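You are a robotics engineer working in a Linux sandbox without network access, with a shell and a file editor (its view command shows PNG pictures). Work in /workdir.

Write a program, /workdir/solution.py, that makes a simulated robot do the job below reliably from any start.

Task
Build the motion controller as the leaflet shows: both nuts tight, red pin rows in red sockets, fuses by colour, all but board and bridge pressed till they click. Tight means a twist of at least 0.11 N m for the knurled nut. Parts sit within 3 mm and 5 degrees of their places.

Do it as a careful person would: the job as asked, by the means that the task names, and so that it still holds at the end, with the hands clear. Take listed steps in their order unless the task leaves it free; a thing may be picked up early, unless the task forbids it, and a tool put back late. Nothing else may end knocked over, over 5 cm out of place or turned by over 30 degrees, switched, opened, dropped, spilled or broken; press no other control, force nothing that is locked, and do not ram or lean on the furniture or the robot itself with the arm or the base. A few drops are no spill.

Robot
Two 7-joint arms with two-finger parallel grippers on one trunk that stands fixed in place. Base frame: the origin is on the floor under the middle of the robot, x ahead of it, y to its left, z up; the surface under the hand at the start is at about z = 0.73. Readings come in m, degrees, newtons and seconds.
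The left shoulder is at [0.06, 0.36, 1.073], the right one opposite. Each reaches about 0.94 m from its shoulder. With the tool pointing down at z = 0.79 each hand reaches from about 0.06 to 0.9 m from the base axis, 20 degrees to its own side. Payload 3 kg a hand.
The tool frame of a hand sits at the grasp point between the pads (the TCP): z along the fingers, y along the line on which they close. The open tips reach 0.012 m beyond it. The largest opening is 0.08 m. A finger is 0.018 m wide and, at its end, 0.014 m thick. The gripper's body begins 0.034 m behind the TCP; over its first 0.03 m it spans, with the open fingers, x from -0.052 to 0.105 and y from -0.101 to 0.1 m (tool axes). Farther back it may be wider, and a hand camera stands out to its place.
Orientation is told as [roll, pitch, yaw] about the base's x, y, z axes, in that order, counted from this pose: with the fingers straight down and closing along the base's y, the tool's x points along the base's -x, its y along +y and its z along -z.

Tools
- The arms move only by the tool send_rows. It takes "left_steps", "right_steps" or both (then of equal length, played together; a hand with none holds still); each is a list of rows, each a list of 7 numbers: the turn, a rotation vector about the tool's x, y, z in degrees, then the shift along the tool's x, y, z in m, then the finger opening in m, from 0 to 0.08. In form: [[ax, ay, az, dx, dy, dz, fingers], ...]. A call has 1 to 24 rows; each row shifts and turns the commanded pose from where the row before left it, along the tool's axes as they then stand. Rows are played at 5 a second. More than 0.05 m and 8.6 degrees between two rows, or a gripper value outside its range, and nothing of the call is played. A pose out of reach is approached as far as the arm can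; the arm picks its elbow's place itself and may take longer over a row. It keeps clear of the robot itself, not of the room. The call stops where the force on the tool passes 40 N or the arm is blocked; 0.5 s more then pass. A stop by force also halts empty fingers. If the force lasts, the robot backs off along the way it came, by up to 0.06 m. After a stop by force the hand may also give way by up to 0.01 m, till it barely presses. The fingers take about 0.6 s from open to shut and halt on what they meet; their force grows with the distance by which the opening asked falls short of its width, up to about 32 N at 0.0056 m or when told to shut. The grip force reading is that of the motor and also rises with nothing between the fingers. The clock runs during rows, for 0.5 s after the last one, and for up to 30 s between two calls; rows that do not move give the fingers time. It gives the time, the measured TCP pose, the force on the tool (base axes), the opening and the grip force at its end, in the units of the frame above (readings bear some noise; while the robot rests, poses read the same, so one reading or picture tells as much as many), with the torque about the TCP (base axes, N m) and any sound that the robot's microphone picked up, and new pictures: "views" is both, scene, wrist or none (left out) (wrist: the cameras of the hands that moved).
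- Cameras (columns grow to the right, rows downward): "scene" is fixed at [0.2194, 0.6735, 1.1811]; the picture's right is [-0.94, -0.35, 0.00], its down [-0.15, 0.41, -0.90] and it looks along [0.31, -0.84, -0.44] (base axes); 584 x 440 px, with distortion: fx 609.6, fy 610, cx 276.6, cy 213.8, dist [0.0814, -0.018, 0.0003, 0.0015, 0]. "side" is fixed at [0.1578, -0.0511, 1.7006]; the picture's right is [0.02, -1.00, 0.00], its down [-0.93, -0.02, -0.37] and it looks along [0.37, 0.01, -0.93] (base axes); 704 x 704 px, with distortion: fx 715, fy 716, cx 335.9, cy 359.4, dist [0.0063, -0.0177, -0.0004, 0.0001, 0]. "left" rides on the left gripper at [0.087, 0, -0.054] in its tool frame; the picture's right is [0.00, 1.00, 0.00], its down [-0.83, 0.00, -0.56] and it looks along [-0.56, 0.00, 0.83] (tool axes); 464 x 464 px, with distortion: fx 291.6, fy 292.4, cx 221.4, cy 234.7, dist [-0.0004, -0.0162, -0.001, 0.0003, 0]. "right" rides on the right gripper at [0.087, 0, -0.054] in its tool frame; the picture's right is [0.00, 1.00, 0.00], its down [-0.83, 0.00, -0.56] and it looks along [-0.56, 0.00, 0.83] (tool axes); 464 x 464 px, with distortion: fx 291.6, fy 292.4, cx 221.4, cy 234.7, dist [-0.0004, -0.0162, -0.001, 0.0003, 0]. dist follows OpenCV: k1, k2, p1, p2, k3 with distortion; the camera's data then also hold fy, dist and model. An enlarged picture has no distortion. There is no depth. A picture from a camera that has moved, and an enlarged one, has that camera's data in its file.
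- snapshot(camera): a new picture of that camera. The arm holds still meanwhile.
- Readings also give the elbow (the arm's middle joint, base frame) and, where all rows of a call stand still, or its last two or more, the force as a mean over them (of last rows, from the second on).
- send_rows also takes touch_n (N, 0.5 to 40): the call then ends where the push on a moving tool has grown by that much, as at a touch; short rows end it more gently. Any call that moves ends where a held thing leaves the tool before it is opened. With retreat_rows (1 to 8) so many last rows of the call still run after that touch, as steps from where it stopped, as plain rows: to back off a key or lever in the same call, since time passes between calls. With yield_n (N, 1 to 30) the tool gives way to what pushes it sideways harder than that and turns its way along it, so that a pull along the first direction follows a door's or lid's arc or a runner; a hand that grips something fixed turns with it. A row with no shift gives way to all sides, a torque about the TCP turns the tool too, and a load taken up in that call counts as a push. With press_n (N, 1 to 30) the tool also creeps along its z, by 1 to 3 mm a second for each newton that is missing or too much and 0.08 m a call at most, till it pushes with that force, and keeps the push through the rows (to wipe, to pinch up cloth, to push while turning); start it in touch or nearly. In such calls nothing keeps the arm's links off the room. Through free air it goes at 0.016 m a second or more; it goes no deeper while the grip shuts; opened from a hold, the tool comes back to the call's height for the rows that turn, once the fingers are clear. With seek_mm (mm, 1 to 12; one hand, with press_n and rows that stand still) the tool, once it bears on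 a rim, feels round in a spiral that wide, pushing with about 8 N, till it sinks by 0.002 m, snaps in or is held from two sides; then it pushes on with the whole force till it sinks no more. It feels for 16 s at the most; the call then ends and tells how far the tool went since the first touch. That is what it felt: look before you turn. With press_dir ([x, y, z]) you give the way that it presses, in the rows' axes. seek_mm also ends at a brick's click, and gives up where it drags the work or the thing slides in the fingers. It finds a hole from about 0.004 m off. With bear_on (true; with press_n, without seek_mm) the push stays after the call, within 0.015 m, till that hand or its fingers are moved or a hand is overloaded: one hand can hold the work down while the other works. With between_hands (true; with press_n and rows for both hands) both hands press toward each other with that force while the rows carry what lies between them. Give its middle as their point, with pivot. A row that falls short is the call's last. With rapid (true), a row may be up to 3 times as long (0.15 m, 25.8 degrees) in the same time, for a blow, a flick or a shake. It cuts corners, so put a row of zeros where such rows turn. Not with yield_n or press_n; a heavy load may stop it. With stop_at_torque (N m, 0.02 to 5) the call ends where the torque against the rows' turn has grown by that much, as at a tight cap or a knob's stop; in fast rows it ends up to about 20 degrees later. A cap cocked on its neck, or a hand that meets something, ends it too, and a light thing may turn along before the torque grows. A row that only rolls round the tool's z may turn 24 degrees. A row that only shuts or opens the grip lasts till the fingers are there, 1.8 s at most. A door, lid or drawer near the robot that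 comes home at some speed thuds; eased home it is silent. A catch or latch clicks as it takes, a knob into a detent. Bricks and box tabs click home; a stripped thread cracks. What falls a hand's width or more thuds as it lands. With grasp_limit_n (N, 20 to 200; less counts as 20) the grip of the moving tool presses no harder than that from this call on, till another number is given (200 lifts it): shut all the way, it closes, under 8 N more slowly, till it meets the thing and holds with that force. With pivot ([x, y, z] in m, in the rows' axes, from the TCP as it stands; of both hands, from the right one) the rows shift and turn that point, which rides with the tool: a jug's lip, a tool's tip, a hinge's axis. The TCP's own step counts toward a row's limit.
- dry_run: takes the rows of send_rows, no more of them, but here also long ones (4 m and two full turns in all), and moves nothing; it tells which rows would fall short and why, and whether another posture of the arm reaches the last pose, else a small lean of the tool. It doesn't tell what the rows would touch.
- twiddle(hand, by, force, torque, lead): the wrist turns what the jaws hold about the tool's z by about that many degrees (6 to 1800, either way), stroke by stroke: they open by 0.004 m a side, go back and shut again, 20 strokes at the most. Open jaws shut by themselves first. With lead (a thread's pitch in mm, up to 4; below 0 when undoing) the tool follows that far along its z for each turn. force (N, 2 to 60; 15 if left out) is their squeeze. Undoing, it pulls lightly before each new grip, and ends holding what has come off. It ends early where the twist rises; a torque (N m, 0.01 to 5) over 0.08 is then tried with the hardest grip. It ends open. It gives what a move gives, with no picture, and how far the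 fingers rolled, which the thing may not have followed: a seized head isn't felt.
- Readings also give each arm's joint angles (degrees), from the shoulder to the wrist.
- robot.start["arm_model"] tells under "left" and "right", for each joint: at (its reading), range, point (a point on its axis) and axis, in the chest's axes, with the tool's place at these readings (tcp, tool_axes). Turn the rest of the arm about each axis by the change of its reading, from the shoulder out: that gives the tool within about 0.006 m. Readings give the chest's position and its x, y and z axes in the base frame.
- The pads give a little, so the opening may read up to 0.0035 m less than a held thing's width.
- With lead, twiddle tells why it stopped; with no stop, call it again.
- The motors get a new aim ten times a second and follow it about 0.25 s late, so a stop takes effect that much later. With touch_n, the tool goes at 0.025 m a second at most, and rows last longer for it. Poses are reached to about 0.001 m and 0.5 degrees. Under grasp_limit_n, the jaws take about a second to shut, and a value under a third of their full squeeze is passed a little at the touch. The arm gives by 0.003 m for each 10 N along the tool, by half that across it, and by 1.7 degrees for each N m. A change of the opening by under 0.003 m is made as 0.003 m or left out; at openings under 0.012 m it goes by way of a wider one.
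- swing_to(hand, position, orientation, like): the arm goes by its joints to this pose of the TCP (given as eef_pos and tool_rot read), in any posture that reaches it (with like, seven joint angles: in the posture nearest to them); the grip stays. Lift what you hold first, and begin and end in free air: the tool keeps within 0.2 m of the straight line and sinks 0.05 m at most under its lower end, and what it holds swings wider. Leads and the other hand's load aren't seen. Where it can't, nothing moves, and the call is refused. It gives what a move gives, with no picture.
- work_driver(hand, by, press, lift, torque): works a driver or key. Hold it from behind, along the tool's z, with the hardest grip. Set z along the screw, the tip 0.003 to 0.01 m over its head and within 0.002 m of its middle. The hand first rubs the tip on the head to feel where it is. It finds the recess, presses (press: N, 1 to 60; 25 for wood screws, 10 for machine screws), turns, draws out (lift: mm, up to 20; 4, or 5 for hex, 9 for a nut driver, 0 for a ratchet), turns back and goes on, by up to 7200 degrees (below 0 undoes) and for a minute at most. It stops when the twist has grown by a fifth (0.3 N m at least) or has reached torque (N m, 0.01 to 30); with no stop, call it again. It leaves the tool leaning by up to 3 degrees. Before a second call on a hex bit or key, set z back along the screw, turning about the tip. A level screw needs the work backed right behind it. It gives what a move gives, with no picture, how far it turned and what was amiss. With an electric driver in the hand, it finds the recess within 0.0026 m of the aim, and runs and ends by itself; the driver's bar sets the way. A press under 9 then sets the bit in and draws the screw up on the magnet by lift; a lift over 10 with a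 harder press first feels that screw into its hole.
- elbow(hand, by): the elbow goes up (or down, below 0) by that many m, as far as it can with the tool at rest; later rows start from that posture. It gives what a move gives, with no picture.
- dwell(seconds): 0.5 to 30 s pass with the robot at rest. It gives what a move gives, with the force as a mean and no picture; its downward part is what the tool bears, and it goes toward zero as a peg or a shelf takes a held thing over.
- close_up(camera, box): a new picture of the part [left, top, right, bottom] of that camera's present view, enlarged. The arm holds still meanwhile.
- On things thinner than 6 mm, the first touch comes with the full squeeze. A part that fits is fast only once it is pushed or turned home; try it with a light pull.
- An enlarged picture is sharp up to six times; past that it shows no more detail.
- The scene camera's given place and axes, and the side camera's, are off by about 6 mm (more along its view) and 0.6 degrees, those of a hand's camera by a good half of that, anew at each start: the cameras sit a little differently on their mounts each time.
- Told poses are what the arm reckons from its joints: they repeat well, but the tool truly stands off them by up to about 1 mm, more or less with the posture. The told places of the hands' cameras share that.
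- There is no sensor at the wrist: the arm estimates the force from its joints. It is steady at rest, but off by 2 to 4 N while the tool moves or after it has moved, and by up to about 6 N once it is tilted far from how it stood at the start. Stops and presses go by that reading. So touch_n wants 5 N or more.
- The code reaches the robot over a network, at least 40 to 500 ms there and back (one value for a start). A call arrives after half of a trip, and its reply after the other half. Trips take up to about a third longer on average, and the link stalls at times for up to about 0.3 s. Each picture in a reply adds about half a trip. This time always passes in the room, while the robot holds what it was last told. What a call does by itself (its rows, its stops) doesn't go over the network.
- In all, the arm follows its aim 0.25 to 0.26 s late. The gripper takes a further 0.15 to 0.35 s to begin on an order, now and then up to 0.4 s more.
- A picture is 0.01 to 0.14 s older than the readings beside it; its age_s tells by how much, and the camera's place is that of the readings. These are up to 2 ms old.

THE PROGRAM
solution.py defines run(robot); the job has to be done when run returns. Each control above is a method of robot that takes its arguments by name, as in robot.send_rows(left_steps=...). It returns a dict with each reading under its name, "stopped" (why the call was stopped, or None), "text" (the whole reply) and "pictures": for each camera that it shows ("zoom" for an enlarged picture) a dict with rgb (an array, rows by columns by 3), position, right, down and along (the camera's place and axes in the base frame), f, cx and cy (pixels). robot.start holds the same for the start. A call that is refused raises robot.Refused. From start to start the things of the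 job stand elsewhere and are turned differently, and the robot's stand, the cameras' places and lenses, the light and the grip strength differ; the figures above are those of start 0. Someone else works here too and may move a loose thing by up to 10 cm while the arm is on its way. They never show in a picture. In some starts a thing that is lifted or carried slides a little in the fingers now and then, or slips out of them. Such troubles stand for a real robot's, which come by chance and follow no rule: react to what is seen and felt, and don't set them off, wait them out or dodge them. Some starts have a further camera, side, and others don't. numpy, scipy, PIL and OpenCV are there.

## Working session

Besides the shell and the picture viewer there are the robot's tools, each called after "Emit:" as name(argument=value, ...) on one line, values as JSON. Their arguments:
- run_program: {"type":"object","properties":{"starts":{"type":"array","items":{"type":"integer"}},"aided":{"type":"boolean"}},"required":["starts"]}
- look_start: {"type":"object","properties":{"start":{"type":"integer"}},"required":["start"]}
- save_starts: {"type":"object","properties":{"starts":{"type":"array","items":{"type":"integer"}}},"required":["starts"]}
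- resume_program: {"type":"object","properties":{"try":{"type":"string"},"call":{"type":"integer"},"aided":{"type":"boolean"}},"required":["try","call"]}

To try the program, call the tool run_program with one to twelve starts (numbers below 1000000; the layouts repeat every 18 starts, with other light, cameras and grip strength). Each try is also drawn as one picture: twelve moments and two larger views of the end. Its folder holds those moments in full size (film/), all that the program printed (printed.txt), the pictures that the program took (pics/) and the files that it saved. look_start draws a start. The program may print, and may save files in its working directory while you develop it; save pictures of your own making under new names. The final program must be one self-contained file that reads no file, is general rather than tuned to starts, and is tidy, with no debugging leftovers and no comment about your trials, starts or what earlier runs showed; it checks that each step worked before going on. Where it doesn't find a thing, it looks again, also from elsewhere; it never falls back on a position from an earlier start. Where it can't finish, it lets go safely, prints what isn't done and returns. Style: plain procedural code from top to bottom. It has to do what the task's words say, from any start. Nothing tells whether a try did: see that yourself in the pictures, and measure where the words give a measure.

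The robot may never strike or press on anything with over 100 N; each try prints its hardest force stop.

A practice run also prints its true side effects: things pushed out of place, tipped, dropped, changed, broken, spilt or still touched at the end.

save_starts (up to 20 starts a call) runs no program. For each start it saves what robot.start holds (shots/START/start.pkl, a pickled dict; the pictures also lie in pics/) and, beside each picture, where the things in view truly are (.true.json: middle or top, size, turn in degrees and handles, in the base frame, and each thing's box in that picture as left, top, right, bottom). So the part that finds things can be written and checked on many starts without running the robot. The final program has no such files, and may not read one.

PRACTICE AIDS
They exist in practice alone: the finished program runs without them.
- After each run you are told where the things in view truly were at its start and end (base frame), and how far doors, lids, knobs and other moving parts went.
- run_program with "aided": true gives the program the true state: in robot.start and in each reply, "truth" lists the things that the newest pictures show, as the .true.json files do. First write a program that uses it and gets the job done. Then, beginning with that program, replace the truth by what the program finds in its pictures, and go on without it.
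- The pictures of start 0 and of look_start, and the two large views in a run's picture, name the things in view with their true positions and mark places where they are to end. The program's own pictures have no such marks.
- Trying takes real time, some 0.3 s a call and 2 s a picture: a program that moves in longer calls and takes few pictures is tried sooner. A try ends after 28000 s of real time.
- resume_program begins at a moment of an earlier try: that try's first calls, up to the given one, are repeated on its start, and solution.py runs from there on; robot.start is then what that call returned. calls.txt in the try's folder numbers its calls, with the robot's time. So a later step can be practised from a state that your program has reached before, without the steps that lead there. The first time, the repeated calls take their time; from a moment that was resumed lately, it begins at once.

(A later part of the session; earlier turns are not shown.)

```bash
cd /workdir; ls; wc -l src/*.py; cat src/a_head.py src/b_arm.py
```

```text
build.py
cal0.py
cal1.py
cal2.py
dat.py
data0.pkl
he0.npy
lib.py
lib0.py
mock0.py
mont.py
ortho0.py
pics
room0.py
runs
s_all.py
s_drv.py
s_fin.py
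s_psu.py
shape.py
shots
solution.py
src
start0
survey.pkl
sv.py
t1.py
t2.py
t3.py
t4.py
t5.py
t6.py
t_arm.py
truth.py
v
x1.py
x2.py
   89 src/a_head.py
  159 src/b_arm.py
  289 src/c_model.py
   96 src/d_parts.py
  203 src/e_motion.py
   87 src/f_look.py
  207 src/g_survey.py
 1130 total
"""Builds the motion controller from the leaflet with two arms.

The hand cameras are calibrated on the fingers and on the vent holes of the power supply. Every
part is found by colour and measured by fitting a model of its edges to enlarged pictures. Parts
that lie on their side are stood up by passing them from one hand to the other. Each move is
checked against a model of the room, and each step is checked before the next one begins.

Poses are 4 x 4 matrices in metres; the sizes of parts are written in millimetres.
"""
import itertools

import cv2
import numpy as np
from scipy import ndimage
from scipy.spatial import ConvexHull
from scipy.spatial.transform import Rotation

MM = 0.001
HANDS = ("right", "left")
OTHER = {"left": "right", "right": "left"}

# What the program knows at present: the robot, its last readings, the room and the things in it.
state = {}
arms = {"right": {}, "left": {}}
things = []


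class Trouble(Exception):
    """A step did not work."""


# ---------------------------------------------------------------------------------------------
# Poses
# ---------------------------------------------------------------------------------------------

def pose(position=(0, 0, 0), rotation=None):
    result = np.eye(4)
    result[:3, 3] = position
    if rotation is not None:
        result[:3, :3] = rotation
    return result


def shift(x=0.0, y=0.0, z=0.0):
    return pose((x, y, z))


def turn(axis, degrees):
    return pose(rotation=Rotation.from_euler(axis, degrees, degrees=True).as_matrix())


def from_vector(vector):
    """The pose of a shift (m) and a rotation vector (radians)."""
    return pose(vector[:3], Rotation.from_rotvec(vector[3:]).as_matrix())


def to_vector(matrix):
    return np.r_[matrix[:3, 3], Rotation.from_matrix(matrix[:3, :3]).as_rotvec()]


def inverse(matrix):
    return pose(-matrix[:3, :3].T @ matrix[:3, 3], matrix[:3, :3].T)


def moved(matrix, points):
    return np.asarray(points, float) @ matrix[:3, :3].T + matrix[:3, 3]


def raised(matrix, height):
    return shift(z=height) @ matrix


def apart(first, second):
    """The distance (m) and the angle (degrees) between two poses."""
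    step = to_vector(inverse(first) @ second)
    return np.linalg.norm(step[:3]), np.degrees(np.linalg.norm(step[3:]))


def unit(vector):
    return vector / (np.linalg.norm(vector, axis=-1, keepdims=True) + 1e-12)


FINGERS_DOWN = turn("y", 180)


def hand_pose(position, yaw=0.0, pitch=0.0):
    return pose(position) @ turn("z", yaw) @ turn("y", pitch) @ FINGERS_DOWN


# ---------------------------------------------------------------------------------------------
# The shape and the reach of the arms
# ---------------------------------------------------------------------------------------------

# The right arm's links (offset, length, twist) and the mapping from their angles to the joints'
# readings. The left arm is its mirror image.
LINKS = ((0, 0, 0), (0, 0, -90), (0, 0.316, 90), (0.0825, 0, 90), (-0.0825, 0.384, -90), (0, 0, 90),
         (0.088, 0, 90))
LINK_FRAMES = [turn("x", twist) @ shift(offset, 0, length) for offset, length, twist in LINKS]
TOOL_ON_WRIST = shift(z=0.207) @ turn("z", 135)
JOINT_SIGN = np.array([1, 1, 1, -1, 1, -1, 1])
JOINT_ZERO = np.array([0, 0, 0, 0, 0, 180, -45])
SHOULDER = np.array([0.06, -0.36, 1.073])
MIRROR = {"right": np.eye(4), "left": np.diag([1.0, -1, 1, 1])}
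JOINT_LOW = np.array([-150, -90, -150, -165, -152, 12, -152])
JOINT_HIGH = np.array([150, 90, 150, -34, 152, 200, 152])


def lump(low, high, radius=0.0):
    """A box with rounded edges, given in mm, as one row: middle, axes, half sizes, radius."""
    low, high = np.array(low) * MM, np.array(high) * MM
    return np.r_[(low + high) / 2, np.eye(3).ravel(), np.abs(high - low) / 2, radius * MM][None]


def placed(matrix, lumps):
    """The lumps at one pose, or at each of a stack of poses."""
    rotation = matrix[..., None, :3, :3]
    middle = (rotation @ lumps[:, :3, None])[..., 0] + matrix[..., None, :3, 3]
    axes = rotation @ lumps[:, 3:12].reshape(-1, 3, 3)
    sizes = np.broadcast_to(lumps[:, 12:], middle.shape[:-1] + (4,))
    return np.concatenate([middle, axes.reshape(middle.shape[:-1] + (9,)), sizes], -1)


def clearance(lumps, others, limit=0.05):
    """How far a set of lumps, or each of a stack of sets, at least stays from the others."""
    flat = lumps.reshape(-1, 16)
    result = np.full(len(flat), limit)
    axes = others[:, 3:12].reshape(-1, 3, 3)
    local = np.abs((flat[:, :3] @ axes).transpose(1, 0, 2) - np.einsum("ni,nij->nj", others[:, :3], axes))
    rough = np.linalg.norm(np.maximum(local - others[:, 12:15], 0), axis=2) - others[:, 15]
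    rough -= (np.linalg.norm(flat[:, 12:15], axis=1) + flat[:, 15])[:, None]
    rows, columns = np.nonzero(rough < limit)
    for begin in range(0, len(rows), 20000):
        i, j = rows[begin:begin + 20000], columns[begin:begin + 20000]
        a, b = flat[i], others[j]
        axes_a = a[:, 3:12].reshape(-1, 3, 3)
        relative = axes_a.transpose(0, 2, 1) @ axes[j]
        between = np.einsum("ni,nij->nj", b[:, :3] - a[:, :3], axes_a)
        own, theirs = np.broadcast_to(np.eye(3), relative.shape), relative.transpose(0, 2, 1)
        near_a = np.clip(between, -a[:, 12:15], a[:, 12:15])
        towards = np.clip(np.einsum("ni,nij->nj", near_a - between, relative), -b[:, 12:15], b[:, 12:15])
        near_b = between + np.einsum("nij,nj->ni", relative, towards)
        nearest = near_b - np.clip(near_b, -a[:, 12:15], a[:, 12:15])
        crossed = np.cross(own[:, :, None], theirs[:, None]).reshape(-1, 9, 3)
        ways = np.concatenate([own, theirs, crossed, nearest[:, None]], 1)
        length = np.linalg.norm(ways, axis=2)
        span = (np.abs(ways @ between[:, :, None]) - np.abs(ways) @ a[:, 12:15, None]
                - np.abs(ways @ relative) @ b[:, 12:15, None])[..., 0]
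        gap = np.where(length > 1e-5, span / np.maximum(length, 1e-5), -1).max(1) - a[:, 15] - b[:, 15]
        np.minimum.at(result, i, np.maximum(gap, rough[i, j]))
    return result.reshape(lumps.shape[:-1]).min(-1)


ARM_LUMPS = ((0, lump((0, 0, -300), (0, 0, -60), 75)), (0, lump((0, -75, 0), (0, 75, 0), 60)),
             (2, lump((0, 0, -250), (0, 0, -70), 62)), (3, lump((0, 0, -58), (0, 0, 58), 57)),
             (4, lump((0, 0, -320), (0, 0, -220), 60)), (4, lump((-10, 50, -200), (10, 80, -140), 32)),
             (4, lump((-10, 80, -140), (10, 95, -30), 28)), (4, lump((0, 0, 0), (0, 80, 0), 54)),
             (5, lump((10, -5, 0), (88, 32, 0), 50)), (6, lump((0, 0, 10), (0, 0, 70), 46)),
             (6, placed(turn("z", 45), lump((40, -14, 76), (68, 14, 86), 18))))
PALM = np.vstack([lump((-15, -94, -50), (15, 94, -40), 6), lump((-14, -93, -98), (14, 93, -55), 10),
                  lump((-52, -17, -82), (-28, 17, -44)), lump((40, -7, -85), (85, 7, -62)),
                  placed(shift(0.089, 0, -0.062) @ turn("y", -34), lump((-13, -13, -13), (13, 13, 13)))])
FINGER = np.vstack([lump((-9, 0, -7), (9, 15, 12)), lump((-10, 8, -20), (10, 22, -7)),
                    lump((-11, 10, -35), (11, 26, -20))])


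def finger_lumps(opening):
    one = placed(shift(y=opening / 2), FINGER)
    return np.vstack([one, placed(turn("z", 180), one)])


def hand_lumps(opening):
    return np.vstack([finger_lumps(opening), PALM])


def spins(radians):
    """A stack of turns about z."""
    result = np.zeros(np.shape(radians) + (4, 4)) + np.eye(4)
    result[..., 0, 0] = result[..., 1, 1] = np.cos(radians)
    result[..., 1, 0] = np.sin(radians)
    result[..., 0, 1] = -result[..., 1, 0]
    return result


def link_poses(hand, angles):
    """The pose of each link, for link angles in degrees (one posture or a stack)."""
    frame, frames = MIRROR[hand] @ pose(SHOULDER), []
    for index, link in enumerate(LINK_FRAMES):
        frame = frame @ link @ spins(np.radians(angles[..., index]))
        frames.append(frame)
    return frames


def tool_pose(hand, angles):
    return link_poses(hand, angles)[6] @ TOOL_ON_WRIST @ MIRROR[hand]


def arm_lumps(hand, angles, on_tool):
    frames = link_poses(hand, angles)
    return np.concatenate([placed(frames[link], lumps) for link, lumps in ARM_LUMPS]
                          + [placed(frames[6] @ TOOL_ON_WRIST @ MIRROR[hand], on_tool)], -2)


def solve_links(wrist, q7):
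    """For each angle of the last joint, the four postures of the right arm that give the wrist's pose."""
    sixth = wrist @ spins(-q7) @ inverse(LINK_FRAMES[6])
    back = np.einsum("nji,nj->ni", sixth[:, :3, :3], SHOULDER - sixth[:, :3, 3])
    upper, fore = np.hypot(0.316, 0.0825), np.hypot(0.384, 0.0825)
    found = []
    with np.errstate(invalid="ignore"):
        q4 = np.arccos((upper ** 2 + fore ** 2 - (back ** 2).sum(1)) / (2 * upper * fore))
        q4 += np.arctan2(0.316, 0.0825) + np.arctan2(0.384, 0.0825) - 2 * np.pi
        across = 0.0825 - 0.0825 * np.cos(q4) - 0.316 * np.sin(q4)
        lean = np.arcsin((0.0825 * np.sin(q4) - 0.316 * np.cos(q4) - 0.384) / np.hypot(back[:, 0], back[:, 1]))
        for angle in (lean, np.pi - lean):
            q6 = angle - np.arctan2(back[:, 1], back[:, 0])
            q5 = np.arctan2(0, across) - np.arctan2(-back[:, 2], np.cos(q6) * back[:, 0] - np.sin(q6) * back[:, 1])
            third = sixth
            for q, link in ((q6, 5), (q5, 4), (q4, 3)):
                third = third @ spins(-q) @ inverse(LINK_FRAMES[link])
            q2 = np.arccos(np.clip(third[:, 2, 2], -1, 1))
            q1, q3 = np.arctan2(third[:, 1, 2], third[:, 0, 2]), np.arctan2(third[:, 2, 1], -third[:, 2, 0])
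            found += [(q1, q2, q3, q4, q5, q6, q7), (q1 + np.pi, -q2, q3 + np.pi, q4, q5, q6, q7)]
        return (np.degrees(found).transpose(0, 2, 1) - JOINT_LOW) % 360 + JOINT_LOW


def all_postures(hand, tool):
    """Postures that reach the tool's pose, a few degrees apart."""
    wrist = MIRROR[hand] @ tool @ MIRROR[hand] @ inverse(TOOL_ON_WRIST)
    q7 = np.radians(np.linspace(JOINT_LOW[6], JOINT_HIGH[6], 150))
    found = solve_links(wrist, q7)
    for _ in range(2):
        allowed = (found <= JOINT_HIGH).all(2)
        if not allowed.any():
            break
        jump = np.nan_to_num(np.abs((np.diff(found, axis=1) + 180) % 360 - 180).max(2), nan=12)
        length = np.r_[0, np.cumsum((jump * (allowed[:, 1:] | allowed[:, :-1])).max(0) + 0.01)]
        q7 = np.interp(np.arange(0, length[-1], 4.0), length, q7)
        found = solve_links(wrist, q7)
    return found[(found <= JOINT_HIGH).all(2)]


def strain(angles):
    """How awkward postures are: twisted links, a stretched arm and joints near their ends."""
    room = np.minimum(angles - JOINT_LOW, JOINT_HIGH - angles)
    return (((angles / (110, 150, 55, np.inf, 90, np.inf, 170)) ** 2).sum(-1)
            + (np.maximum(1 - room / 20, 0) ** 2).sum(-1))
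```

```bash
cd /workdir; cat src/c_model.py
```

```text
# ---------------------------------------------------------------------------------------------
# Models made of convex pieces, and what a camera sees of them
# ---------------------------------------------------------------------------------------------

COLOURS = ("wood", "purple", "red", "blue", "navy", "yellow", "green", "orange", "brass", "grey", "black", "any")
ANY = COLOURS.index("any")
WOOD = np.array([160.0, 128, 92])
# Hue and its spread, least and most saturation, least brightness; in glare the colours are paler.
HUES = (("wood", 31, 9.5, 0.31, 0.53, 34), ("purple", 275, 32, 0.25, 2, 20), ("red", 353, 21, 0.4, 2, 24),
        ("blue", 217, 24, 0.42, 2, 24), ("navy", 230, 38, 0.16, 2, 20), ("yellow", 50, 12, 0.62, 2, 50),
        ("green", 125, 52, 0.28, 2, 16), ("orange", 23, 11, 0.56, 2, 45), ("brass", 45, 21, 0.52, 2, 24),
        ("brass", 53, 13, 0.22, 2, 40), ("purple", 300, 38, 0.14, 2, 170), ("blue", 225, 28, 0.17, 2, 170),
        ("green", 115, 42, 0.14, 2, 170), ("red", 358, 16, 0.25, 2, 170))
SIGNS = np.array(list(itertools.product((-1, 1), repeat=3)))


def cuboid(colour, x, y, bottom, top, width, depth, bevel=0.0):
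    half = np.array([width, depth, top - bottom]) / 2
    corners = SIGNS * half if not bevel else np.vstack([SIGNS * (half - bevel * (1 - axis)) for axis in np.eye(3)])
    return colour, corners + (x, y, (bottom + top) / 2)


def plate(colour, bottom, top, width, depth, radius):
    angles = np.radians(np.arange(0, 91, 22.5))
    arc = np.c_[np.cos(angles), np.sin(angles)] * radius + (width / 2 - radius, depth / 2 - radius)
    return colour, np.vstack([np.c_[arc * sign[:2], np.full(len(arc), top if sign[2] > 0 else bottom)]
                              for sign in SIGNS])


def turned(colour, x, y, profile, sides=20):
    """A round piece from its (height, radius) pairs."""
    angles = np.arange(sides) * 2 * np.pi / sides
    return colour, np.vstack([np.c_[x + radius * np.cos(angles), y + radius * np.sin(angles), 0 * angles + height]
                              for height, radius in profile])


def spot(colour, x, y, height, radius):
    """A round mark or the mouth of a hole in a level face."""
    return turned(colour, x, y, ((height - 0.1, radius), (height + 0.02, radius)), 24)


def make_model(pieces):
    corners, planes, edges, faces, owner = [], [], [], [], []
    for index, (_, points) in enumerate(pieces):
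        hull = ConvexHull(points)
        same = np.abs(hull.equations[:, None] - hull.equations).max(2) < 1e-6
        face = same.argmax(1)
        first = sum(map(len, corners))
        for one, (triangle, neighbours) in enumerate(zip(hull.simplices, hull.neighbors)):
            for side, two in enumerate(neighbours):
                if face[one] < face[two]:
                    edges.append(np.delete(triangle, side) + first)
                    faces.append(hull.equations[[one, two], :3])
                    owner.append(index)
        corners.append(points * MM)
        planes.append(hull.equations[np.unique(face)] * (1, 1, 1, MM))
    return dict(corners=np.vstack(corners), planes=planes, edges=np.array(edges), faces=np.array(faces),
                owner=np.array(owner), colour=np.array([COLOURS.index(colour) for colour, _ in pieces]),
                low=np.array([points.min(0) for points in corners]),
                high=np.array([points.max(0) for points in corners]))


def middle_of(model):
    return (model["low"].min(0) + model["high"].max(0)) / 2


def project(picture, points):
    local = moved(inverse(picture["pose"]), points)
    return local[..., :2] / np.maximum(local[..., 2:], 1e-4) * picture["f"] + picture["centre"]


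def rays(picture, pixels):
    """Directions in the base frame, of length 1 along the camera's axis."""
    flat = (np.asarray(pixels, float) - picture["centre"]) / picture["f"]
    return np.concatenate([flat, np.ones(flat.shape[:-1] + (1,))], -1) @ picture["pose"][:3, :3].T


def on_level(picture, pixels, height):
    ways, eye = rays(picture, pixels), picture["pose"][:3, 3]
    return eye + ways * (height - eye[2]) / np.minimum(ways[..., 2:], -1e-3)


def cast(picture, pixels, scene):
    """For each pixel: the depth, the entry of the scene [(model, pose)], its piece and the colour met."""
    ways = rays(picture, pixels)
    depth = np.full(len(ways), np.inf)
    entry, piece, colour = np.full((3, len(ways)), -1)
    for number, (model, place) in enumerate(scene):
        ends = np.where(SIGNS[None] < 0, model["low"][:, None], model["high"][:, None])
        outline = project(picture, moved(place, ends))
        low, high = outline.min(1), outline.max(1)
        covered = np.nonzero(((pixels >= low.min(0)) & (pixels <= high.max(0))).all(1))[0]
        if not len(covered):
            continue
        eye, local = moved(inverse(place), picture["pose"][:3, 3]), ways[covered] @ place[:3, :3]
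        u, v = pixels[covered].T
        for index, planes in enumerate(model["planes"]):
            near = np.nonzero((u >= low[index, 0]) & (u <= high[index, 0])
                              & (v >= low[index, 1]) & (v <= high[index, 1]))[0]
            if not len(near):
                continue
            slope = planes[:, :3] @ local[near].T + 1e-15
            reach = -(planes[:, :3] @ eye + planes[:, 3])[:, None] / slope
            enter = np.where(slope < 0, reach, -np.inf).max(0)
            hit = (enter > 0) & (enter < np.where(slope > 0, reach, np.inf).min(0)) & (enter < depth[covered[near]])
            rows = covered[near[hit]]
            depth[rows], entry[rows], piece[rows], colour[rows] = enter[hit], number, index, model["colour"][index]
    return depth, entry, piece, colour


def visible_edges(picture, model, place, others, spacing):
    """Points on those edges of the model that the picture should show, about spacing pixels apart."""
    ends = moved(place, model["corners"])[model["edges"]]
    facing = np.einsum("eki,ei->ek", model["faces"] @ place[:3, :3].T, picture["pose"][:3, 3] - ends[:, 0]) > 0
    crease = facing.all(1) & ((model["faces"][:, 0] * model["faces"][:, 1]).sum(1) < 0.5)
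    ahead = (moved(inverse(picture["pose"]), ends)[..., 2] > 0.02).all(1)
    span = np.diff(project(picture, ends), axis=1)[:, 0]
    count = np.round(np.linalg.norm(span, axis=1) / spacing + 0.25).astype(int)
    count = np.minimum(count, 400) * (((facing.sum(1) == 1) | crease) & ahead)
    edge = np.repeat(np.arange(len(ends)), count)
    share = (np.arange(len(edge)) - np.repeat(np.cumsum(count) - count, count) + 0.5) / count[edge]
    points = ends[edge, 0] + share[:, None] * (ends[edge, 1] - ends[edge, 0])
    pixels = project(picture, points)
    keep = ((pixels > 6) & (pixels < picture["size"] - 7)).all(1)
    edge, share, points, pixels = edge[keep], share[keep], points[keep], pixels[keep]
    normal = unit(span[edge])[:, ::-1] * (1, -1)
    met = cast(picture, np.vstack([pixels - normal, pixels + normal]), [(model, place)] + others)
    depth, entry, piece, colour = (values.reshape(2, -1) for values in met)
    own = (entry == 0) & (piece == model["owner"][edge])
    outer, column = own[0].astype(int), np.arange(len(edge))
    inside, outside = model["colour"][model["owner"][edge]], colour[outer, column]
    behind = depth[outer, column] - moved(inverse(picture["pose"]), points)[:, 2]
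    contour = (own.sum(0) == 1) & (behind > -0.5 * MM) & ((inside != outside) | (behind > 2 * MM))
    keep = contour | (own.all(0) & crease[edge])
    return {key: values[keep] for key, values in dict(
        points=moved(inverse(place), points), normal=normal * (2 * outer - 1)[:, None], inside=inside,
        outside=outside, edge=edge, share=share).items()}


def within(values, low, high, soft):
    return np.clip(np.minimum(values - low, high - values) / (2 * soft) + 0.5, 0, 1)


def colour_shares(rgb):
    """For each colour, how well each pixel of a white-balanced picture fits it, from 0 to 255."""
    hue, saturation, value = cv2.split(cv2.cvtColor(cv2.GaussianBlur(rgb, (0, 0), 0.7), cv2.COLOR_RGB2HSV))
    shares = {}
    for name, middle, spread, palest, deepest, darkest in HUES:
        share = (within((hue - middle + 180) % 360 - 180, -spread, spread, 1.5 + spread / 6)
                 * within(saturation, palest, deepest, 0.04) * within(value, darkest, 999, darkest / 4))
        shares[name] = np.maximum(shares.get(name, 0), share)
    dull = within(saturation, -1, 0.31, 0.04)
    shares["grey"] = dull * within(value, 52, 999, 10)
    shares["black"] = np.maximum(within(value, -99, 30, 6), dull * within(value, -99, 95, 15))
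    shares["any"] = 0.5 + 0 * hue
    return np.array([np.uint8(255 * shares[name]) for name in COLOURS])


def develop(shot, place, gains):
    """A picture ready for measuring, taken by a camera at this place."""
    rgb = shot["rgb"].astype(np.float32) * np.float32(gains)
    return dict(pose=place, f=shot["f"], centre=np.array([shot["cx"], shot["cy"]]), size=len(rgb),
                smooth=np.int16(cv2.GaussianBlur(np.sqrt(rgb + 8) * 1000, (0, 0), 0.9)), shares=colour_shares(rgb),
                open=np.ones(rgb.shape[:2], np.uint8))


def wood_gains(rgb):
    """The gains that give the table top its usual colour."""
    pixels = cv2.blur(rgb.astype(np.float32), (5, 5))[::3, ::3].reshape(-1, 3) + 1
    tint = np.log(pixels[:, ::2] / pixels[:, 1:2])
    middle = np.log(WOOD[::2] / WOOD[1])
    for spread in (0.2, 0.12, 0.08, 0.08):
        wood = (np.linalg.norm(tint - middle, axis=1) < spread) & (pixels[:, 1] > 35) & (pixels[:, 0] < 250)
        if wood.sum() < 200:
            return np.ones(3)
        middle = np.median(tint[wood], 0)
    return WOOD / (np.exp([middle[0], 0, middle[1]]) * np.percentile(pixels[wood, 1], 65))


def evidence(picture, colour, low, high, step=1):
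    """How much each cell between low and high speaks for the colour rather than for bare table."""
    field = np.zeros((high - low)[::-1], np.float32)
    first, last = np.clip([low, high], 0, picture["size"] // step)
    if (last > first).all():
        part = np.s_[first[1] * step:last[1] * step, first[0] * step:last[0] * step]
        share, wood = (picture["shares"][index][part] / np.float32(255) for index in (colour, 0))
        value = share * (1 - wood) - (1 - share) * (0.3 + 0.7 * wood) if colour else 2 * (wood - 1)
        (left, top), (right, bottom) = first - low, last - low
        field[top:bottom, left:right] = cv2.resize(value * picture["open"][part], (int(right - left), int(bottom - top)),
                                                   interpolation=cv2.INTER_AREA)
    return field


def best_matches(picture, model, candidates, radius, others=(), normal=(0, 0, 1), detail=36, rim=0.0):
    """Slides each candidate pose in its plane to where the colours fit best: (area, share, pose), best first.

    With a rim, bare table is expected that far round the outline.
    """
    eye = picture["pose"][:3, 3]
    scale = picture["f"] / max(moved(inverse(picture["pose"]) @ candidates[0], middle_of(model))[2], 0.03)
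    step = max(1, int(round(np.linalg.norm(model["high"].max(0) - model["low"].min(0)) * scale / detail)))
    reach, rim = int(radius * scale / step) + 1, int(np.ceil(rim * scale / step))
    outlines = np.array([project(picture, moved(place, model["corners"])) for place in candidates])
    outlines = np.clip(outlines, -picture["size"], 2 * picture["size"]) / step
    lows, highs = np.int64(np.floor(outlines.min(1))) - rim, np.int64(np.ceil(outlines.max(1))) + 1 + rim
    fields = {colour: evidence(picture, colour, lows.min(0) - reach, highs.max(0) + reach, step)
              for colour in {0, *model["colour"]} - {ANY}}
    offsets = np.stack(np.meshgrid(*[np.arange(-reach, reach + 1)] * 2), -1).reshape(-1, 2)
    found = []
    for place, low, high in zip(candidates, lows, highs):
        cells = np.stack(np.meshgrid(np.arange(low[0], high[0]), np.arange(low[1], high[1])), -1)
        _, entry, _, colour = cast(picture, (cells.reshape(-1, 2) + 0.5) * step - 0.5, [(model, place), *others])
        entry, colour = entry.reshape(cells.shape[:2]), colour.reshape(cells.shape[:2])
        around = cv2.dilate(np.uint8(entry == 0), np.ones((2 * rim + 1, 2 * rim + 1), np.uint8)) & (entry < 0)
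        colour = np.where((entry == 0) & (colour != ANY), colour, around - 1.0)
        (left, top), (right, bottom) = low - lows.min(0), high - lows.min(0) + 2 * reach
        total = np.zeros(len(offsets))
        for index in np.unique(colour[colour >= 0]):
            total += cv2.matchTemplate(fields[index][top:bottom, left:right], np.float32(colour == index),
                                       cv2.TM_CCORR).ravel()
        best = (total - 1e-3 * (offsets ** 2).sum(1)).argmax()
        middle = moved(place, middle_of(model))
        way = rays(picture, project(picture, middle) + offsets[best] * step)
        slid = eye + way * np.dot(middle - eye, normal) / np.dot(way, normal)
        found.append((total[best] * (step / scale) ** 2, total[best] / max((colour > 0).sum(), 1),
                      pose(slid - middle) @ place))
    return sorted(found, key=lambda match: -match[0])


def find_edges(picture, pixels, edges, window):
    """How far off each edge lies in the picture, along its normal, and how sure that is."""
    steps = np.arange(-np.ceil(window) - 3, np.ceil(window) + 3.1, 0.5)
    normal = edges["normal"]
    at = pixels[:, None] + steps[:, None] * normal[:, None]
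    values = sum(cv2.remap(picture["smooth"], np.float32(at + aside * (normal[:, ::-1] * (1, -1))[:, None]), None,
                           cv2.INTER_LINEAR, borderMode=cv2.BORDER_REPLICATE) / 150 for aside in (-1.3, 0, 1.3))
    slope = np.linalg.norm(values[:, 6:-4] - values[:, 4:-6], axis=2)
    u, v = np.clip(np.rint(at).astype(int), 0, picture["size"] - 1).transpose(2, 0, 1)
    own = picture["shares"][edges["inside"][:, None], v, u] / 255
    inner, outer = (own[:, :-12] + own[:, 2:-10]) / 2, (own[:, 12:] + own[:, 10:-2]) / 2
    same = (edges["inside"] == edges["outside"])[:, None]
    colours = (0.25 + 0.75 * inner) * (1 - 0.6 * np.where(same, 1 - outer, outer))
    before, top, after = slope[:, :-2], slope[:, 1:-1], slope[:, 2:]
    sure = ((top >= before) & (top > after)) * np.clip((top - 2) / 8, 0, None) ** 0.5 * colours
    best = np.arange(len(sure)), (sure * np.exp(-0.7 * (steps[6:-6] / window) ** 2)).argmax(1)
    bend = np.maximum(2 * top - before - after, 1e-6)
    return steps[6:-6][best[1]] + 0.25 * np.clip((after - before) / bend, -1, 1)[best], np.minimum(sure[best], 1)


def fit_pose(pictures, model, place, slack, others=(), axes=None, windows=(6, 4, 2.5, 1.5), expected=None):
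    """Refines a pose on the edges in the pictures; gives it and the share of the edges that were found.

    slack is how far the pose may stray from the expected one along (mm) and about (degrees) the axes.
    """
    axes = np.eye(3) if axes is None else axes
    expected = place if expected is None else expected
    stiffness = 1 / (np.array(slack) * np.repeat((MM, np.pi / 180), 3)) ** 2
    middle, share = middle_of(model), 0.0
    for window in windows:
        slopes, offsets, weights = [], [], []
        centre = moved(place, middle)
        for picture in pictures:
            size = np.linalg.norm(np.ptp(project(picture, moved(place, model["corners"])), axis=0))
            edges = visible_edges(picture, model, place, list(others), np.clip(size / 70, 2, 5))
            if len(edges["points"]) < 8:
                continue
            points = moved(place, edges["points"])
            pixels = project(picture, points)
            offset, weight = find_edges(picture, pixels, edges, window)
            along = np.stack([((project(picture, points + 1e-5 * axis) - pixels) * edges["normal"]).sum(1) / 1e-5
                              for axis in axes.T], 1)
            slopes.append(np.c_[along, np.cross((points - centre) @ axes, along)])
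            offsets.append(offset)
            weights.append(weight)
        if not slopes:
            return place, 0.0
        slopes, offsets, weights = np.vstack(slopes), np.concatenate(offsets), np.concatenate(weights)
        strayed = np.r_[(centre - moved(expected, middle)) @ axes,
                        to_vector(place @ inverse(expected))[3:] @ axes]
        step = np.zeros(6)
        for tolerance in (1.0, 0.7, 0.5, 0.35, 0.3, 0.3):
            trust = 0.25 * weights / (1 + ((offsets - slopes @ step) / (window * tolerance)) ** 2)
            step = np.linalg.solve(slopes.T @ (slopes * trust[:, None]) + np.diag(stiffness),
                                   slopes.T @ (trust * offsets) - stiffness * strayed)
        place = pose(centre) @ from_vector(np.r_[axes @ step[:3], axes @ step[3:]]) @ pose(-centre) @ place
        share = np.mean((np.abs(offsets - slopes @ step) < 1) & (weights > 0.15))
    return place, share
```

```bash
cd /workdir; cat src/d_parts.py src/e_motion.py
```

```text
# ---------------------------------------------------------------------------------------------
# The parts. Seen from the front of the finished controller, x is to the right, y to the back and
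# z up; a part's origin lies in the face on which it is seated.
# ---------------------------------------------------------------------------------------------

STUDS = ((-81, -4), (81, -4))
POST_PINS = ((-99, 30), (99, 30))
DRIVER_SOCKETS = [(x, 31) for x in range(-60, 61, 24)]
FUSE_SOCKETS = {"red": (-50, -4), "blue": (-26, -4), "yellow": (30, -4)}
BLOCK_SOCKETS = ((-56, -39), (-29, -39), (-2, -39))
RADIO_SOCKET = (44, -37)


def module(colour, row, pins):
    """A small circuit board on a red and a black row of pins."""
    length = pins * 2.54 + 0.05
    pieces = [cuboid(colour, 0, 0, 2.5, 4.1, 2 * row + 3, length, 0.24)]
    for x, shade in ((-row, "red"), (row, "black")):
        pieces += [cuboid(shade, x, 0, 0, 2.5, 2.8, length, 0.22), cuboid(shade, x, 0, 4.1, 5.1, 2.8, length, 0.22)]
        pieces += [turned("brass", x, 2.54 * (pin - pins / 2 + 0.5), ((-6, 0.42), (0, 0.42)), 4)
                   for pin in range(pins)]
    return pieces


def socket_pair(x, y, row, length):
    return [cuboid("red", x - row, y, 1.6, 10.1, 5.5, length), cuboid("black", x + row, y, 1.6, 10.1, 5.5, length)]


def finger_pair(opening):
    def tip(inner, outer):
        return np.array([(side * x, y, z) for side in (-1, 1) for y in (inner, outer)
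                         for x, z in ((8.25, -6.2), (8.25, 9.5), (6.3, 11.5))])

    shank = np.array([(side * x, y, z) for side in (-1, 1)
                      for x, y, z in ((9, 8.2, -6.2), (9, 15.7, -6.2), (10.4, 17.5, -22.5),
                                      (10.4, 25.3, -22.5))])
    return make_model([(colour, (points + (0, opening / MM / 2, 0)) * (1, side, 1)) for side in (-1, 1)
                       for colour, points in (("black", tip(0, 9.9)), ("any", tip(9.9, 14.9)), ("any", shank))])


SHAPES = {
    "power supply": [cuboid("grey", 0, 0, -30, 0, 214.4, 113.6, 0.8), cuboid("black", 66, -61, -25, -13, 66, 9)]
    + [turned("brass", x, y, ((0, 5.5), (8, 5.5)), 6) for x in (-81, 81) for y in (-44, -4, 43)]
    + [turned("any", x, y, ((8, 2), (18.3, 2), (20, 1)), 12) for x, y in STUDS]
    + [turned("any", 81, 43, ((8, 1.9), (13.5, 1.9), (16.5, 0.6)), 12)]
    + [turned("any", x, y, ((0, 3), (10.3, 3), (12.3, 1.7)), 12) for x, y in POST_PINS]
    + [turned("black", x, y, ((-0.1, 2), (0.02, 2)), 8) for x in range(-60, 61, 8) for y in range(-32, 33, 8)],
    "board": [plate("navy", 0, 1.6, 180, 104, 4), cuboid("any", 2.5, -3, 1.6, 23.5, 18.9, 15.9),
              cuboid("black", 56, -3, 1.6, 2.9, 14, 14)]
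    + [spot("any", x, y, 1.6, 2.55) for x, y in STUDS + ((81, 43),)]
    + sum((socket_pair(x, y, 6.35, 22.8) for x, y in DRIVER_SOCKETS), socket_pair(*RADIO_SOCKET, 10.2, 17.6))
    + [cuboid(colour, x, y, 1.6, 10.6, 20.6, 7) for colour, (x, y) in FUSE_SOCKETS.items()]
    + [cuboid("green", x, y, 1.6, 11.1, 18.3, 11.3) for x, y in BLOCK_SOCKETS],
    "bridge": [plate("orange", 0, 7, 214, 48.2, 5), spot("any", 0, 0, 7, 18)]
    + [piece for side in (-1, 1) for piece in (
        cuboid("orange", side * 22.75, 0, 7, 13, 1.6, 47.1), cuboid("orange", 0, side * 22.75, 7, 13, 43.9, 1.6),
        spot("any", side * 48, 0, 7, 13), spot("any", side * 99, 0, 7, 3.6))],
    "rack": [plate("black", 0, 2.5, 132, 28, 4)] + [cuboid("black", x, 0, 2.5, 10, 21, 7) for x in (-49, 0, 49)],
    "fan": [plate("black", 0, 20, 40, 40, 3.2), spot("grey", 0, 0, 20, 8)],
    "driver": module("purple", 6.35, 8) + [cuboid("purple", 0, 0, 4.1, 6.5, 9.6, 14.85, 0.24)]
    + [cuboid("purple", x, 0, 6.5, 17.5, 1.3, 14.85, 0.24) for x in (-4.15, -1.38, 1.38, 4.15)],
    "radio": module("black", 10.2, 6) + [cuboid("grey", 0, 0, 4.1, 10.4, 15.3, 12.9, 0.2)],
    "block": [cuboid("green", 0, 0, 0, 15, 17, 13, 0.64), cuboid("green", 0, 0, -8, 0, 13.55, 6.7, 0.5)],
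    "nut": [turned("brass", 0, 0, ((0, 8.8), (12, 8.8))), spot("any", 0, 0, 12, 3.25)],
    "post": [turned("grey", 0, 0, ((0, 7.2), (49, 7.2))), turned("grey", 0, 0, ((49, 3), (57.5, 3), (59.3, 1.9)))],
    **{colour + " fuse": [cuboid(colour, 0, 0, 0, 11, 18.4, 4.65, 0.3), cuboid(colour, 0, 0, 11, 13, 19.15, 5.5, 0.3)]
       + [cuboid("grey", x, 0, -6.5, 0, 5.1, 0.7) for x in (-4.7, 4.7)] for colour in FUSE_SOCKETS},
}
MODELS = {kind: make_model(pieces) for kind, pieces in SHAPES.items()}
LARGE = ("power supply", "board", "bridge", "rack")


def bulk(kind):
    """The room that a part takes up: its pieces if it is large, else one box."""
    low, high = MODELS[kind]["low"] / MM, MODELS[kind]["high"] / MM
    if kind in ("nut", "post"):
        radius = high[0, 0]
        return np.vstack([placed(turn("z", angle), lump((-radius, -radius / 2.4, 0), (radius, radius / 2.4, high[0, 2])))
                          for angle in (0, 45, 90, 135)] + [lump(low[-1], high[-1])])
    if kind in LARGE:
        return np.vstack([lump(one, two) for one, two in zip(low, high) if two[2] - one[2] > 0.5])
    return lump(low.min(0), high.max(0))


BULK = {kind: bulk(kind) for kind in MODELS}
# How many there are of each kind and the colour by which it is found, in the order of the search.
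KINDS = {"board": (1, "navy"), "power supply": (1, "grey"), "bridge": (1, "orange"),
         "driver": (6, "purple"), "block": (3, "green"), "red fuse": (1, "red"), "blue fuse": (1, "blue"),
         "yellow fuse": (1, "yellow"), "rack": (1, "black"), "fan": (1, "black"), "nut": (2, "brass"),
         "post": (2, "grey"), "radio": (1, "grey")}
FUSES = [colour + " fuse" for colour in FUSE_SOCKETS]
# The turn about its z after which a part is the same again, and how it lies when loose.
SYMMETRY = {"nut": 15, "post": 15, "fan": 90, "bridge": 180, "rack": 180, **dict.fromkeys(FUSES, 180)}
LYING = {"driver": turn("y", 103) @ turn("z", 180), "block": turn("x", 90), **dict.fromkeys(FUSES, turn("x", 88))}


# ---------------------------------------------------------------------------------------------
# Moving the arms
# ---------------------------------------------------------------------------------------------

WIDEST = 0.08
LINK_MARGINS = np.array([15] * 9 + [5] * 2) * MM
TRUNK = np.vstack([lump((-300, -600, 0), (175, 600, 745)), lump((-300, -120, 0), (100, 120, 1200))])
TABLE = lump((0, -2000, 0), (2000, 2000, 730))
PARKED = {"right": hand_pose((0.42, -0.37, 1.05)), "left": hand_pose((0.42, 0.40, 1.05))}


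def reading(hand, name):
    return np.array(state["reply"][f"{hand}_{name}"])


def told_pose(hand):
    rotation = Rotation.from_euler("xyz", reading(hand, "tool_rot"), degrees=True).as_matrix()
    return pose(reading(hand, "eef_pos"), rotation) @ FINGERS_DOWN


def posture(hand):
    return (reading(hand, "joint angles") - JOINT_ZERO) * JOINT_SIGN


def settle(hand, reply, target=None):
    """Takes in a reply; says whether the hand has come to its target."""
    state["reply"] = reply
    arm = arms[hand]
    arm["at"] = told_pose(hand) @ arm["bias"]
    if target is None or reply["stopped"]:
        return False
    distance, angle = apart(arm["at"], target)
    if distance > 3 * MM or angle > 1.5:
        return False
    arm["at"] = target
    return True


def rows_between(start, target, opening, step):
    distance, angle = apart(start, target)
    count = int(max(1, np.ceil(distance / step), np.ceil(angle / min(8.0, step * 400))))
    way = to_vector(inverse(start) @ target) / count
    return [[*np.degrees(way[3:]), *Rotation.from_rotvec(-row * way[3:]).apply(way[:3]), opening]
            for row in range(count)]


def slide(hand, *targets, step=0.03, **options):
    """Moves the tool in straight lines through the targets; says whether it got to the last."""
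    arm = arms[hand]
    rows = []
    for start, target in zip((arm["at"], *targets), targets):
        rows += rows_between(start, target, arm["opening"], step)
    for first in range(0, len(rows), 24):
        reply = state["robot"].send_rows(**{hand + "_steps": np.array(rows[first:first + 24]).tolist()}, **options)
        if reply["stopped"]:
            break
    return settle(hand, reply, targets[-1])


def set_fingers(hand, opening, **options):
    """Opens or shuts the fingers; gives the gap that they have come to."""
    arm = arms[hand]
    arm["opening"] = float(np.clip(opening, 0, WIDEST))
    row = [0.0] * 6 + [arm["opening"]]
    settle(hand, state["robot"].send_rows(**{hand + "_steps": [row]}, **options), arm["at"])
    return float(reading(hand, "finger_gap"))


def padded(lumps, margin):
    return lumps + np.r_[np.zeros(15), margin]


def tool_lumps(opening, kind=None, held=None):
    """The hand, and the part that it holds, each with the margin that it needs."""
    lumps = [finger_lumps(opening), padded(PALM, 3 * MM)]
    return np.vstack(lumps + ([] if kind is None else [placed(held, BULK[kind])]))


def present_tool(hand):
    arm = arms[hand]
    gap = max(float(reading(hand, "finger_gap")), arm["opening"])
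    return tool_lumps(gap, arm["thing"]["kind"], arm["held"]) if arm["thing"] else tool_lumps(gap)


def present_arm(hand):
    return arm_lumps(hand, posture(hand), present_tool(hand))


def obstacles(*skipped):
    """The room and the things that stand in it."""
    return np.vstack([state["room"]] + [placed(thing["pose"], BULK[thing["kind"]]) for thing in things
                                        if thing["pose"] is not None and all(thing is not one for one in skipped)])


def arm_room(hand, angles, around):
    """The clearance of the arm's links, beyond the margin that they need."""
    lumps = arm_lumps(hand, angles, np.zeros((0, 16)))
    lumps[..., 15] += LINK_MARGINS
    return np.minimum(clearance(lumps[..., 2:, :], around, 0.03), clearance(lumps[..., 3:, :], TRUNK, 0.03))


def good_postures(hand, tool, around, near=None):
    """The postures for a pose of the tool in which the links are clear, with their costs, best first."""
    found = all_postures(hand, tool)
    cost = strain(found) + (0 if near is None else (((found - near) / 150) ** 2).sum(1))
    order = np.argsort(cost)
    order = np.r_[order[:10], order[10::1 + len(order) // 60]]
    if not len(order):
        return found, cost
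    room = arm_room(hand, found[order], around)
    cost = cost[order] + np.maximum(1 - room / 0.03, 0)
    keep = np.argsort(cost)
    keep = keep[room[keep] > 0]
    return found[order][keep], cost[keep]


def follow(hand, angles, tool):
    """The posture to which the arm comes when its tool goes a short way; None if it can't."""
    found = all_postures(hand, tool)
    change = np.abs(found - angles).max(1) if len(found) else [np.inf]
    return found[np.argmin(((found - angles) ** 2).sum(1))] if np.min(change) < 45 else None


def swing_is_clear(hand, start, end, around, tool):
    sweep = np.abs(end - start).max()
    share = np.linspace(0, 1, int(sweep / 2) + 4)
    path = start + share[:, None] * (end - start)
    places = tool_pose(hand, path)
    points = places[:, :3, 3]
    if (points[:, 2].min() < min(points[0, 2], points[-1, 2]) - 0.04
            or np.linalg.norm(points - points[0] - share[:, None] * (points[-1] - points[0]), axis=1).max() > 0.17):
        return False
    room = clearance(placed(places, tool), around, 0.03)
    allowed = np.minimum(room[0] + share * sweep * 0.2 * MM, room[-1] + (1 - share) * sweep * 0.2 * MM) - MM
    if (room < np.minimum(allowed, 0.012)).any():
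        return False
    room = arm_room(hand, path, around)
    return room.min() >= min(room[0] - MM, room[-1] - MM, 0)


def is_clear(hand, angles, around, tool, margin=0.0):
    return (arm_room(hand, angles, around) > min(margin, 0)
            and clearance(placed(tool_pose(hand, angles), tool), around, 0.03) > margin)


def find_path(hand, end, around):
    """Postures through which the arm can swing to the last one."""
    start, tool = posture(hand), present_tool(hand)
    if swing_is_clear(hand, start, end, around, tool):
        return [end]
    first, last = tool_pose(hand, start), tool_pose(hand, end)
    stops = [follow(hand, angles, raised(place, height) @ shift(z=-back))
             for angles, place in ((start, first), (end, last)) for height, back in ((0.05, 0), (0.1, 0.03), (0, 0.08))]
    for share in (0.5, 0.25, 0.75):
        between = start + share * (end - start)
        for offset in ((0, 0, 0.07), (-0.06, 0, 0.14), (-0.12, 0, 0.2), (0, 0.1, 0.1), (0, -0.1, 0.1)):
            stops.append(follow(hand, between, pose(offset) @ tool_pose(hand, between)))
    stops += [np.r_[angles[:6], roll] for angles in good_postures(hand, PARKED[hand], around)[0][:1]
              for roll in (start[6], (start[6] + end[6]) / 2, end[6])]
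    stops = [stop for stop in stops if stop is not None and is_clear(hand, stop, around, tool, 0.012)]
    leaving = [stop for stop in stops if swing_is_clear(hand, start, stop, around, tool)]
    coming = [stop for stop in stops if swing_is_clear(hand, stop, end, around, tool)]
    paths = [[one, end] if one is two else [one, two, end] for one in leaving for two in coming]
    for path in sorted(paths, key=lambda path: np.abs(np.diff([start] + path, axis=0)).max(1).sum() + 40 * len(path)):
        if len(path) == 2 or swing_is_clear(hand, path[0], path[1], around, tool):
            return path
    return None


def swing(hand, target, angles=None):
    """Takes the hand through free air to the target; the other arm makes way if it has to."""
    other = OTHER[hand]
    fixed = obstacles()
    if angles is None:
        choice = good_postures(hand, target, fixed, posture(hand))[0]
        if not len(choice):
            raise Trouble(f"the {hand} arm can't reach its place")
        angles = choice[0]
    around = np.vstack([fixed, padded(present_arm(other), 5 * MM)])
    clear = is_clear(hand, angles, around, present_tool(hand), -3 * MM)
    path = find_path(hand, angles, around) if clear else None
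    if path is None and apart(arms[other]["at"], PARKED[other])[0] > 0.02 and target is not PARKED[hand]:
        park(other)
        return swing(hand, target, angles)
    if path is None:
        raise Trouble(f"the {hand} arm has no free way")
    for stop in path:
        place = target if stop is angles else tool_pose(hand, stop)
        orientation = Rotation.from_matrix((place @ FINGERS_DOWN)[:3, :3]).as_euler("xyz", degrees=True)
        try:
            reply = state["robot"].swing_to(hand=hand, position=place[:3, 3].tolist(), orientation=orientation.tolist(),
                                            like=(stop * JOINT_SIGN + JOINT_ZERO).tolist())
        except state["robot"].Refused as refusal:
            raise Trouble(f"a swing of the {hand} arm was refused: {refusal}")
        if not settle(hand, reply, place) and (reply["stopped"] or apart(arms[hand]["at"], place)[0] > 0.01):
            raise Trouble(f"the {hand} arm was stopped on its way: {reply['stopped']}")


def park(hand):
    if apart(arms[hand]["at"], PARKED[hand])[0] > 0.02:
        swing(hand, PARKED[hand])
```

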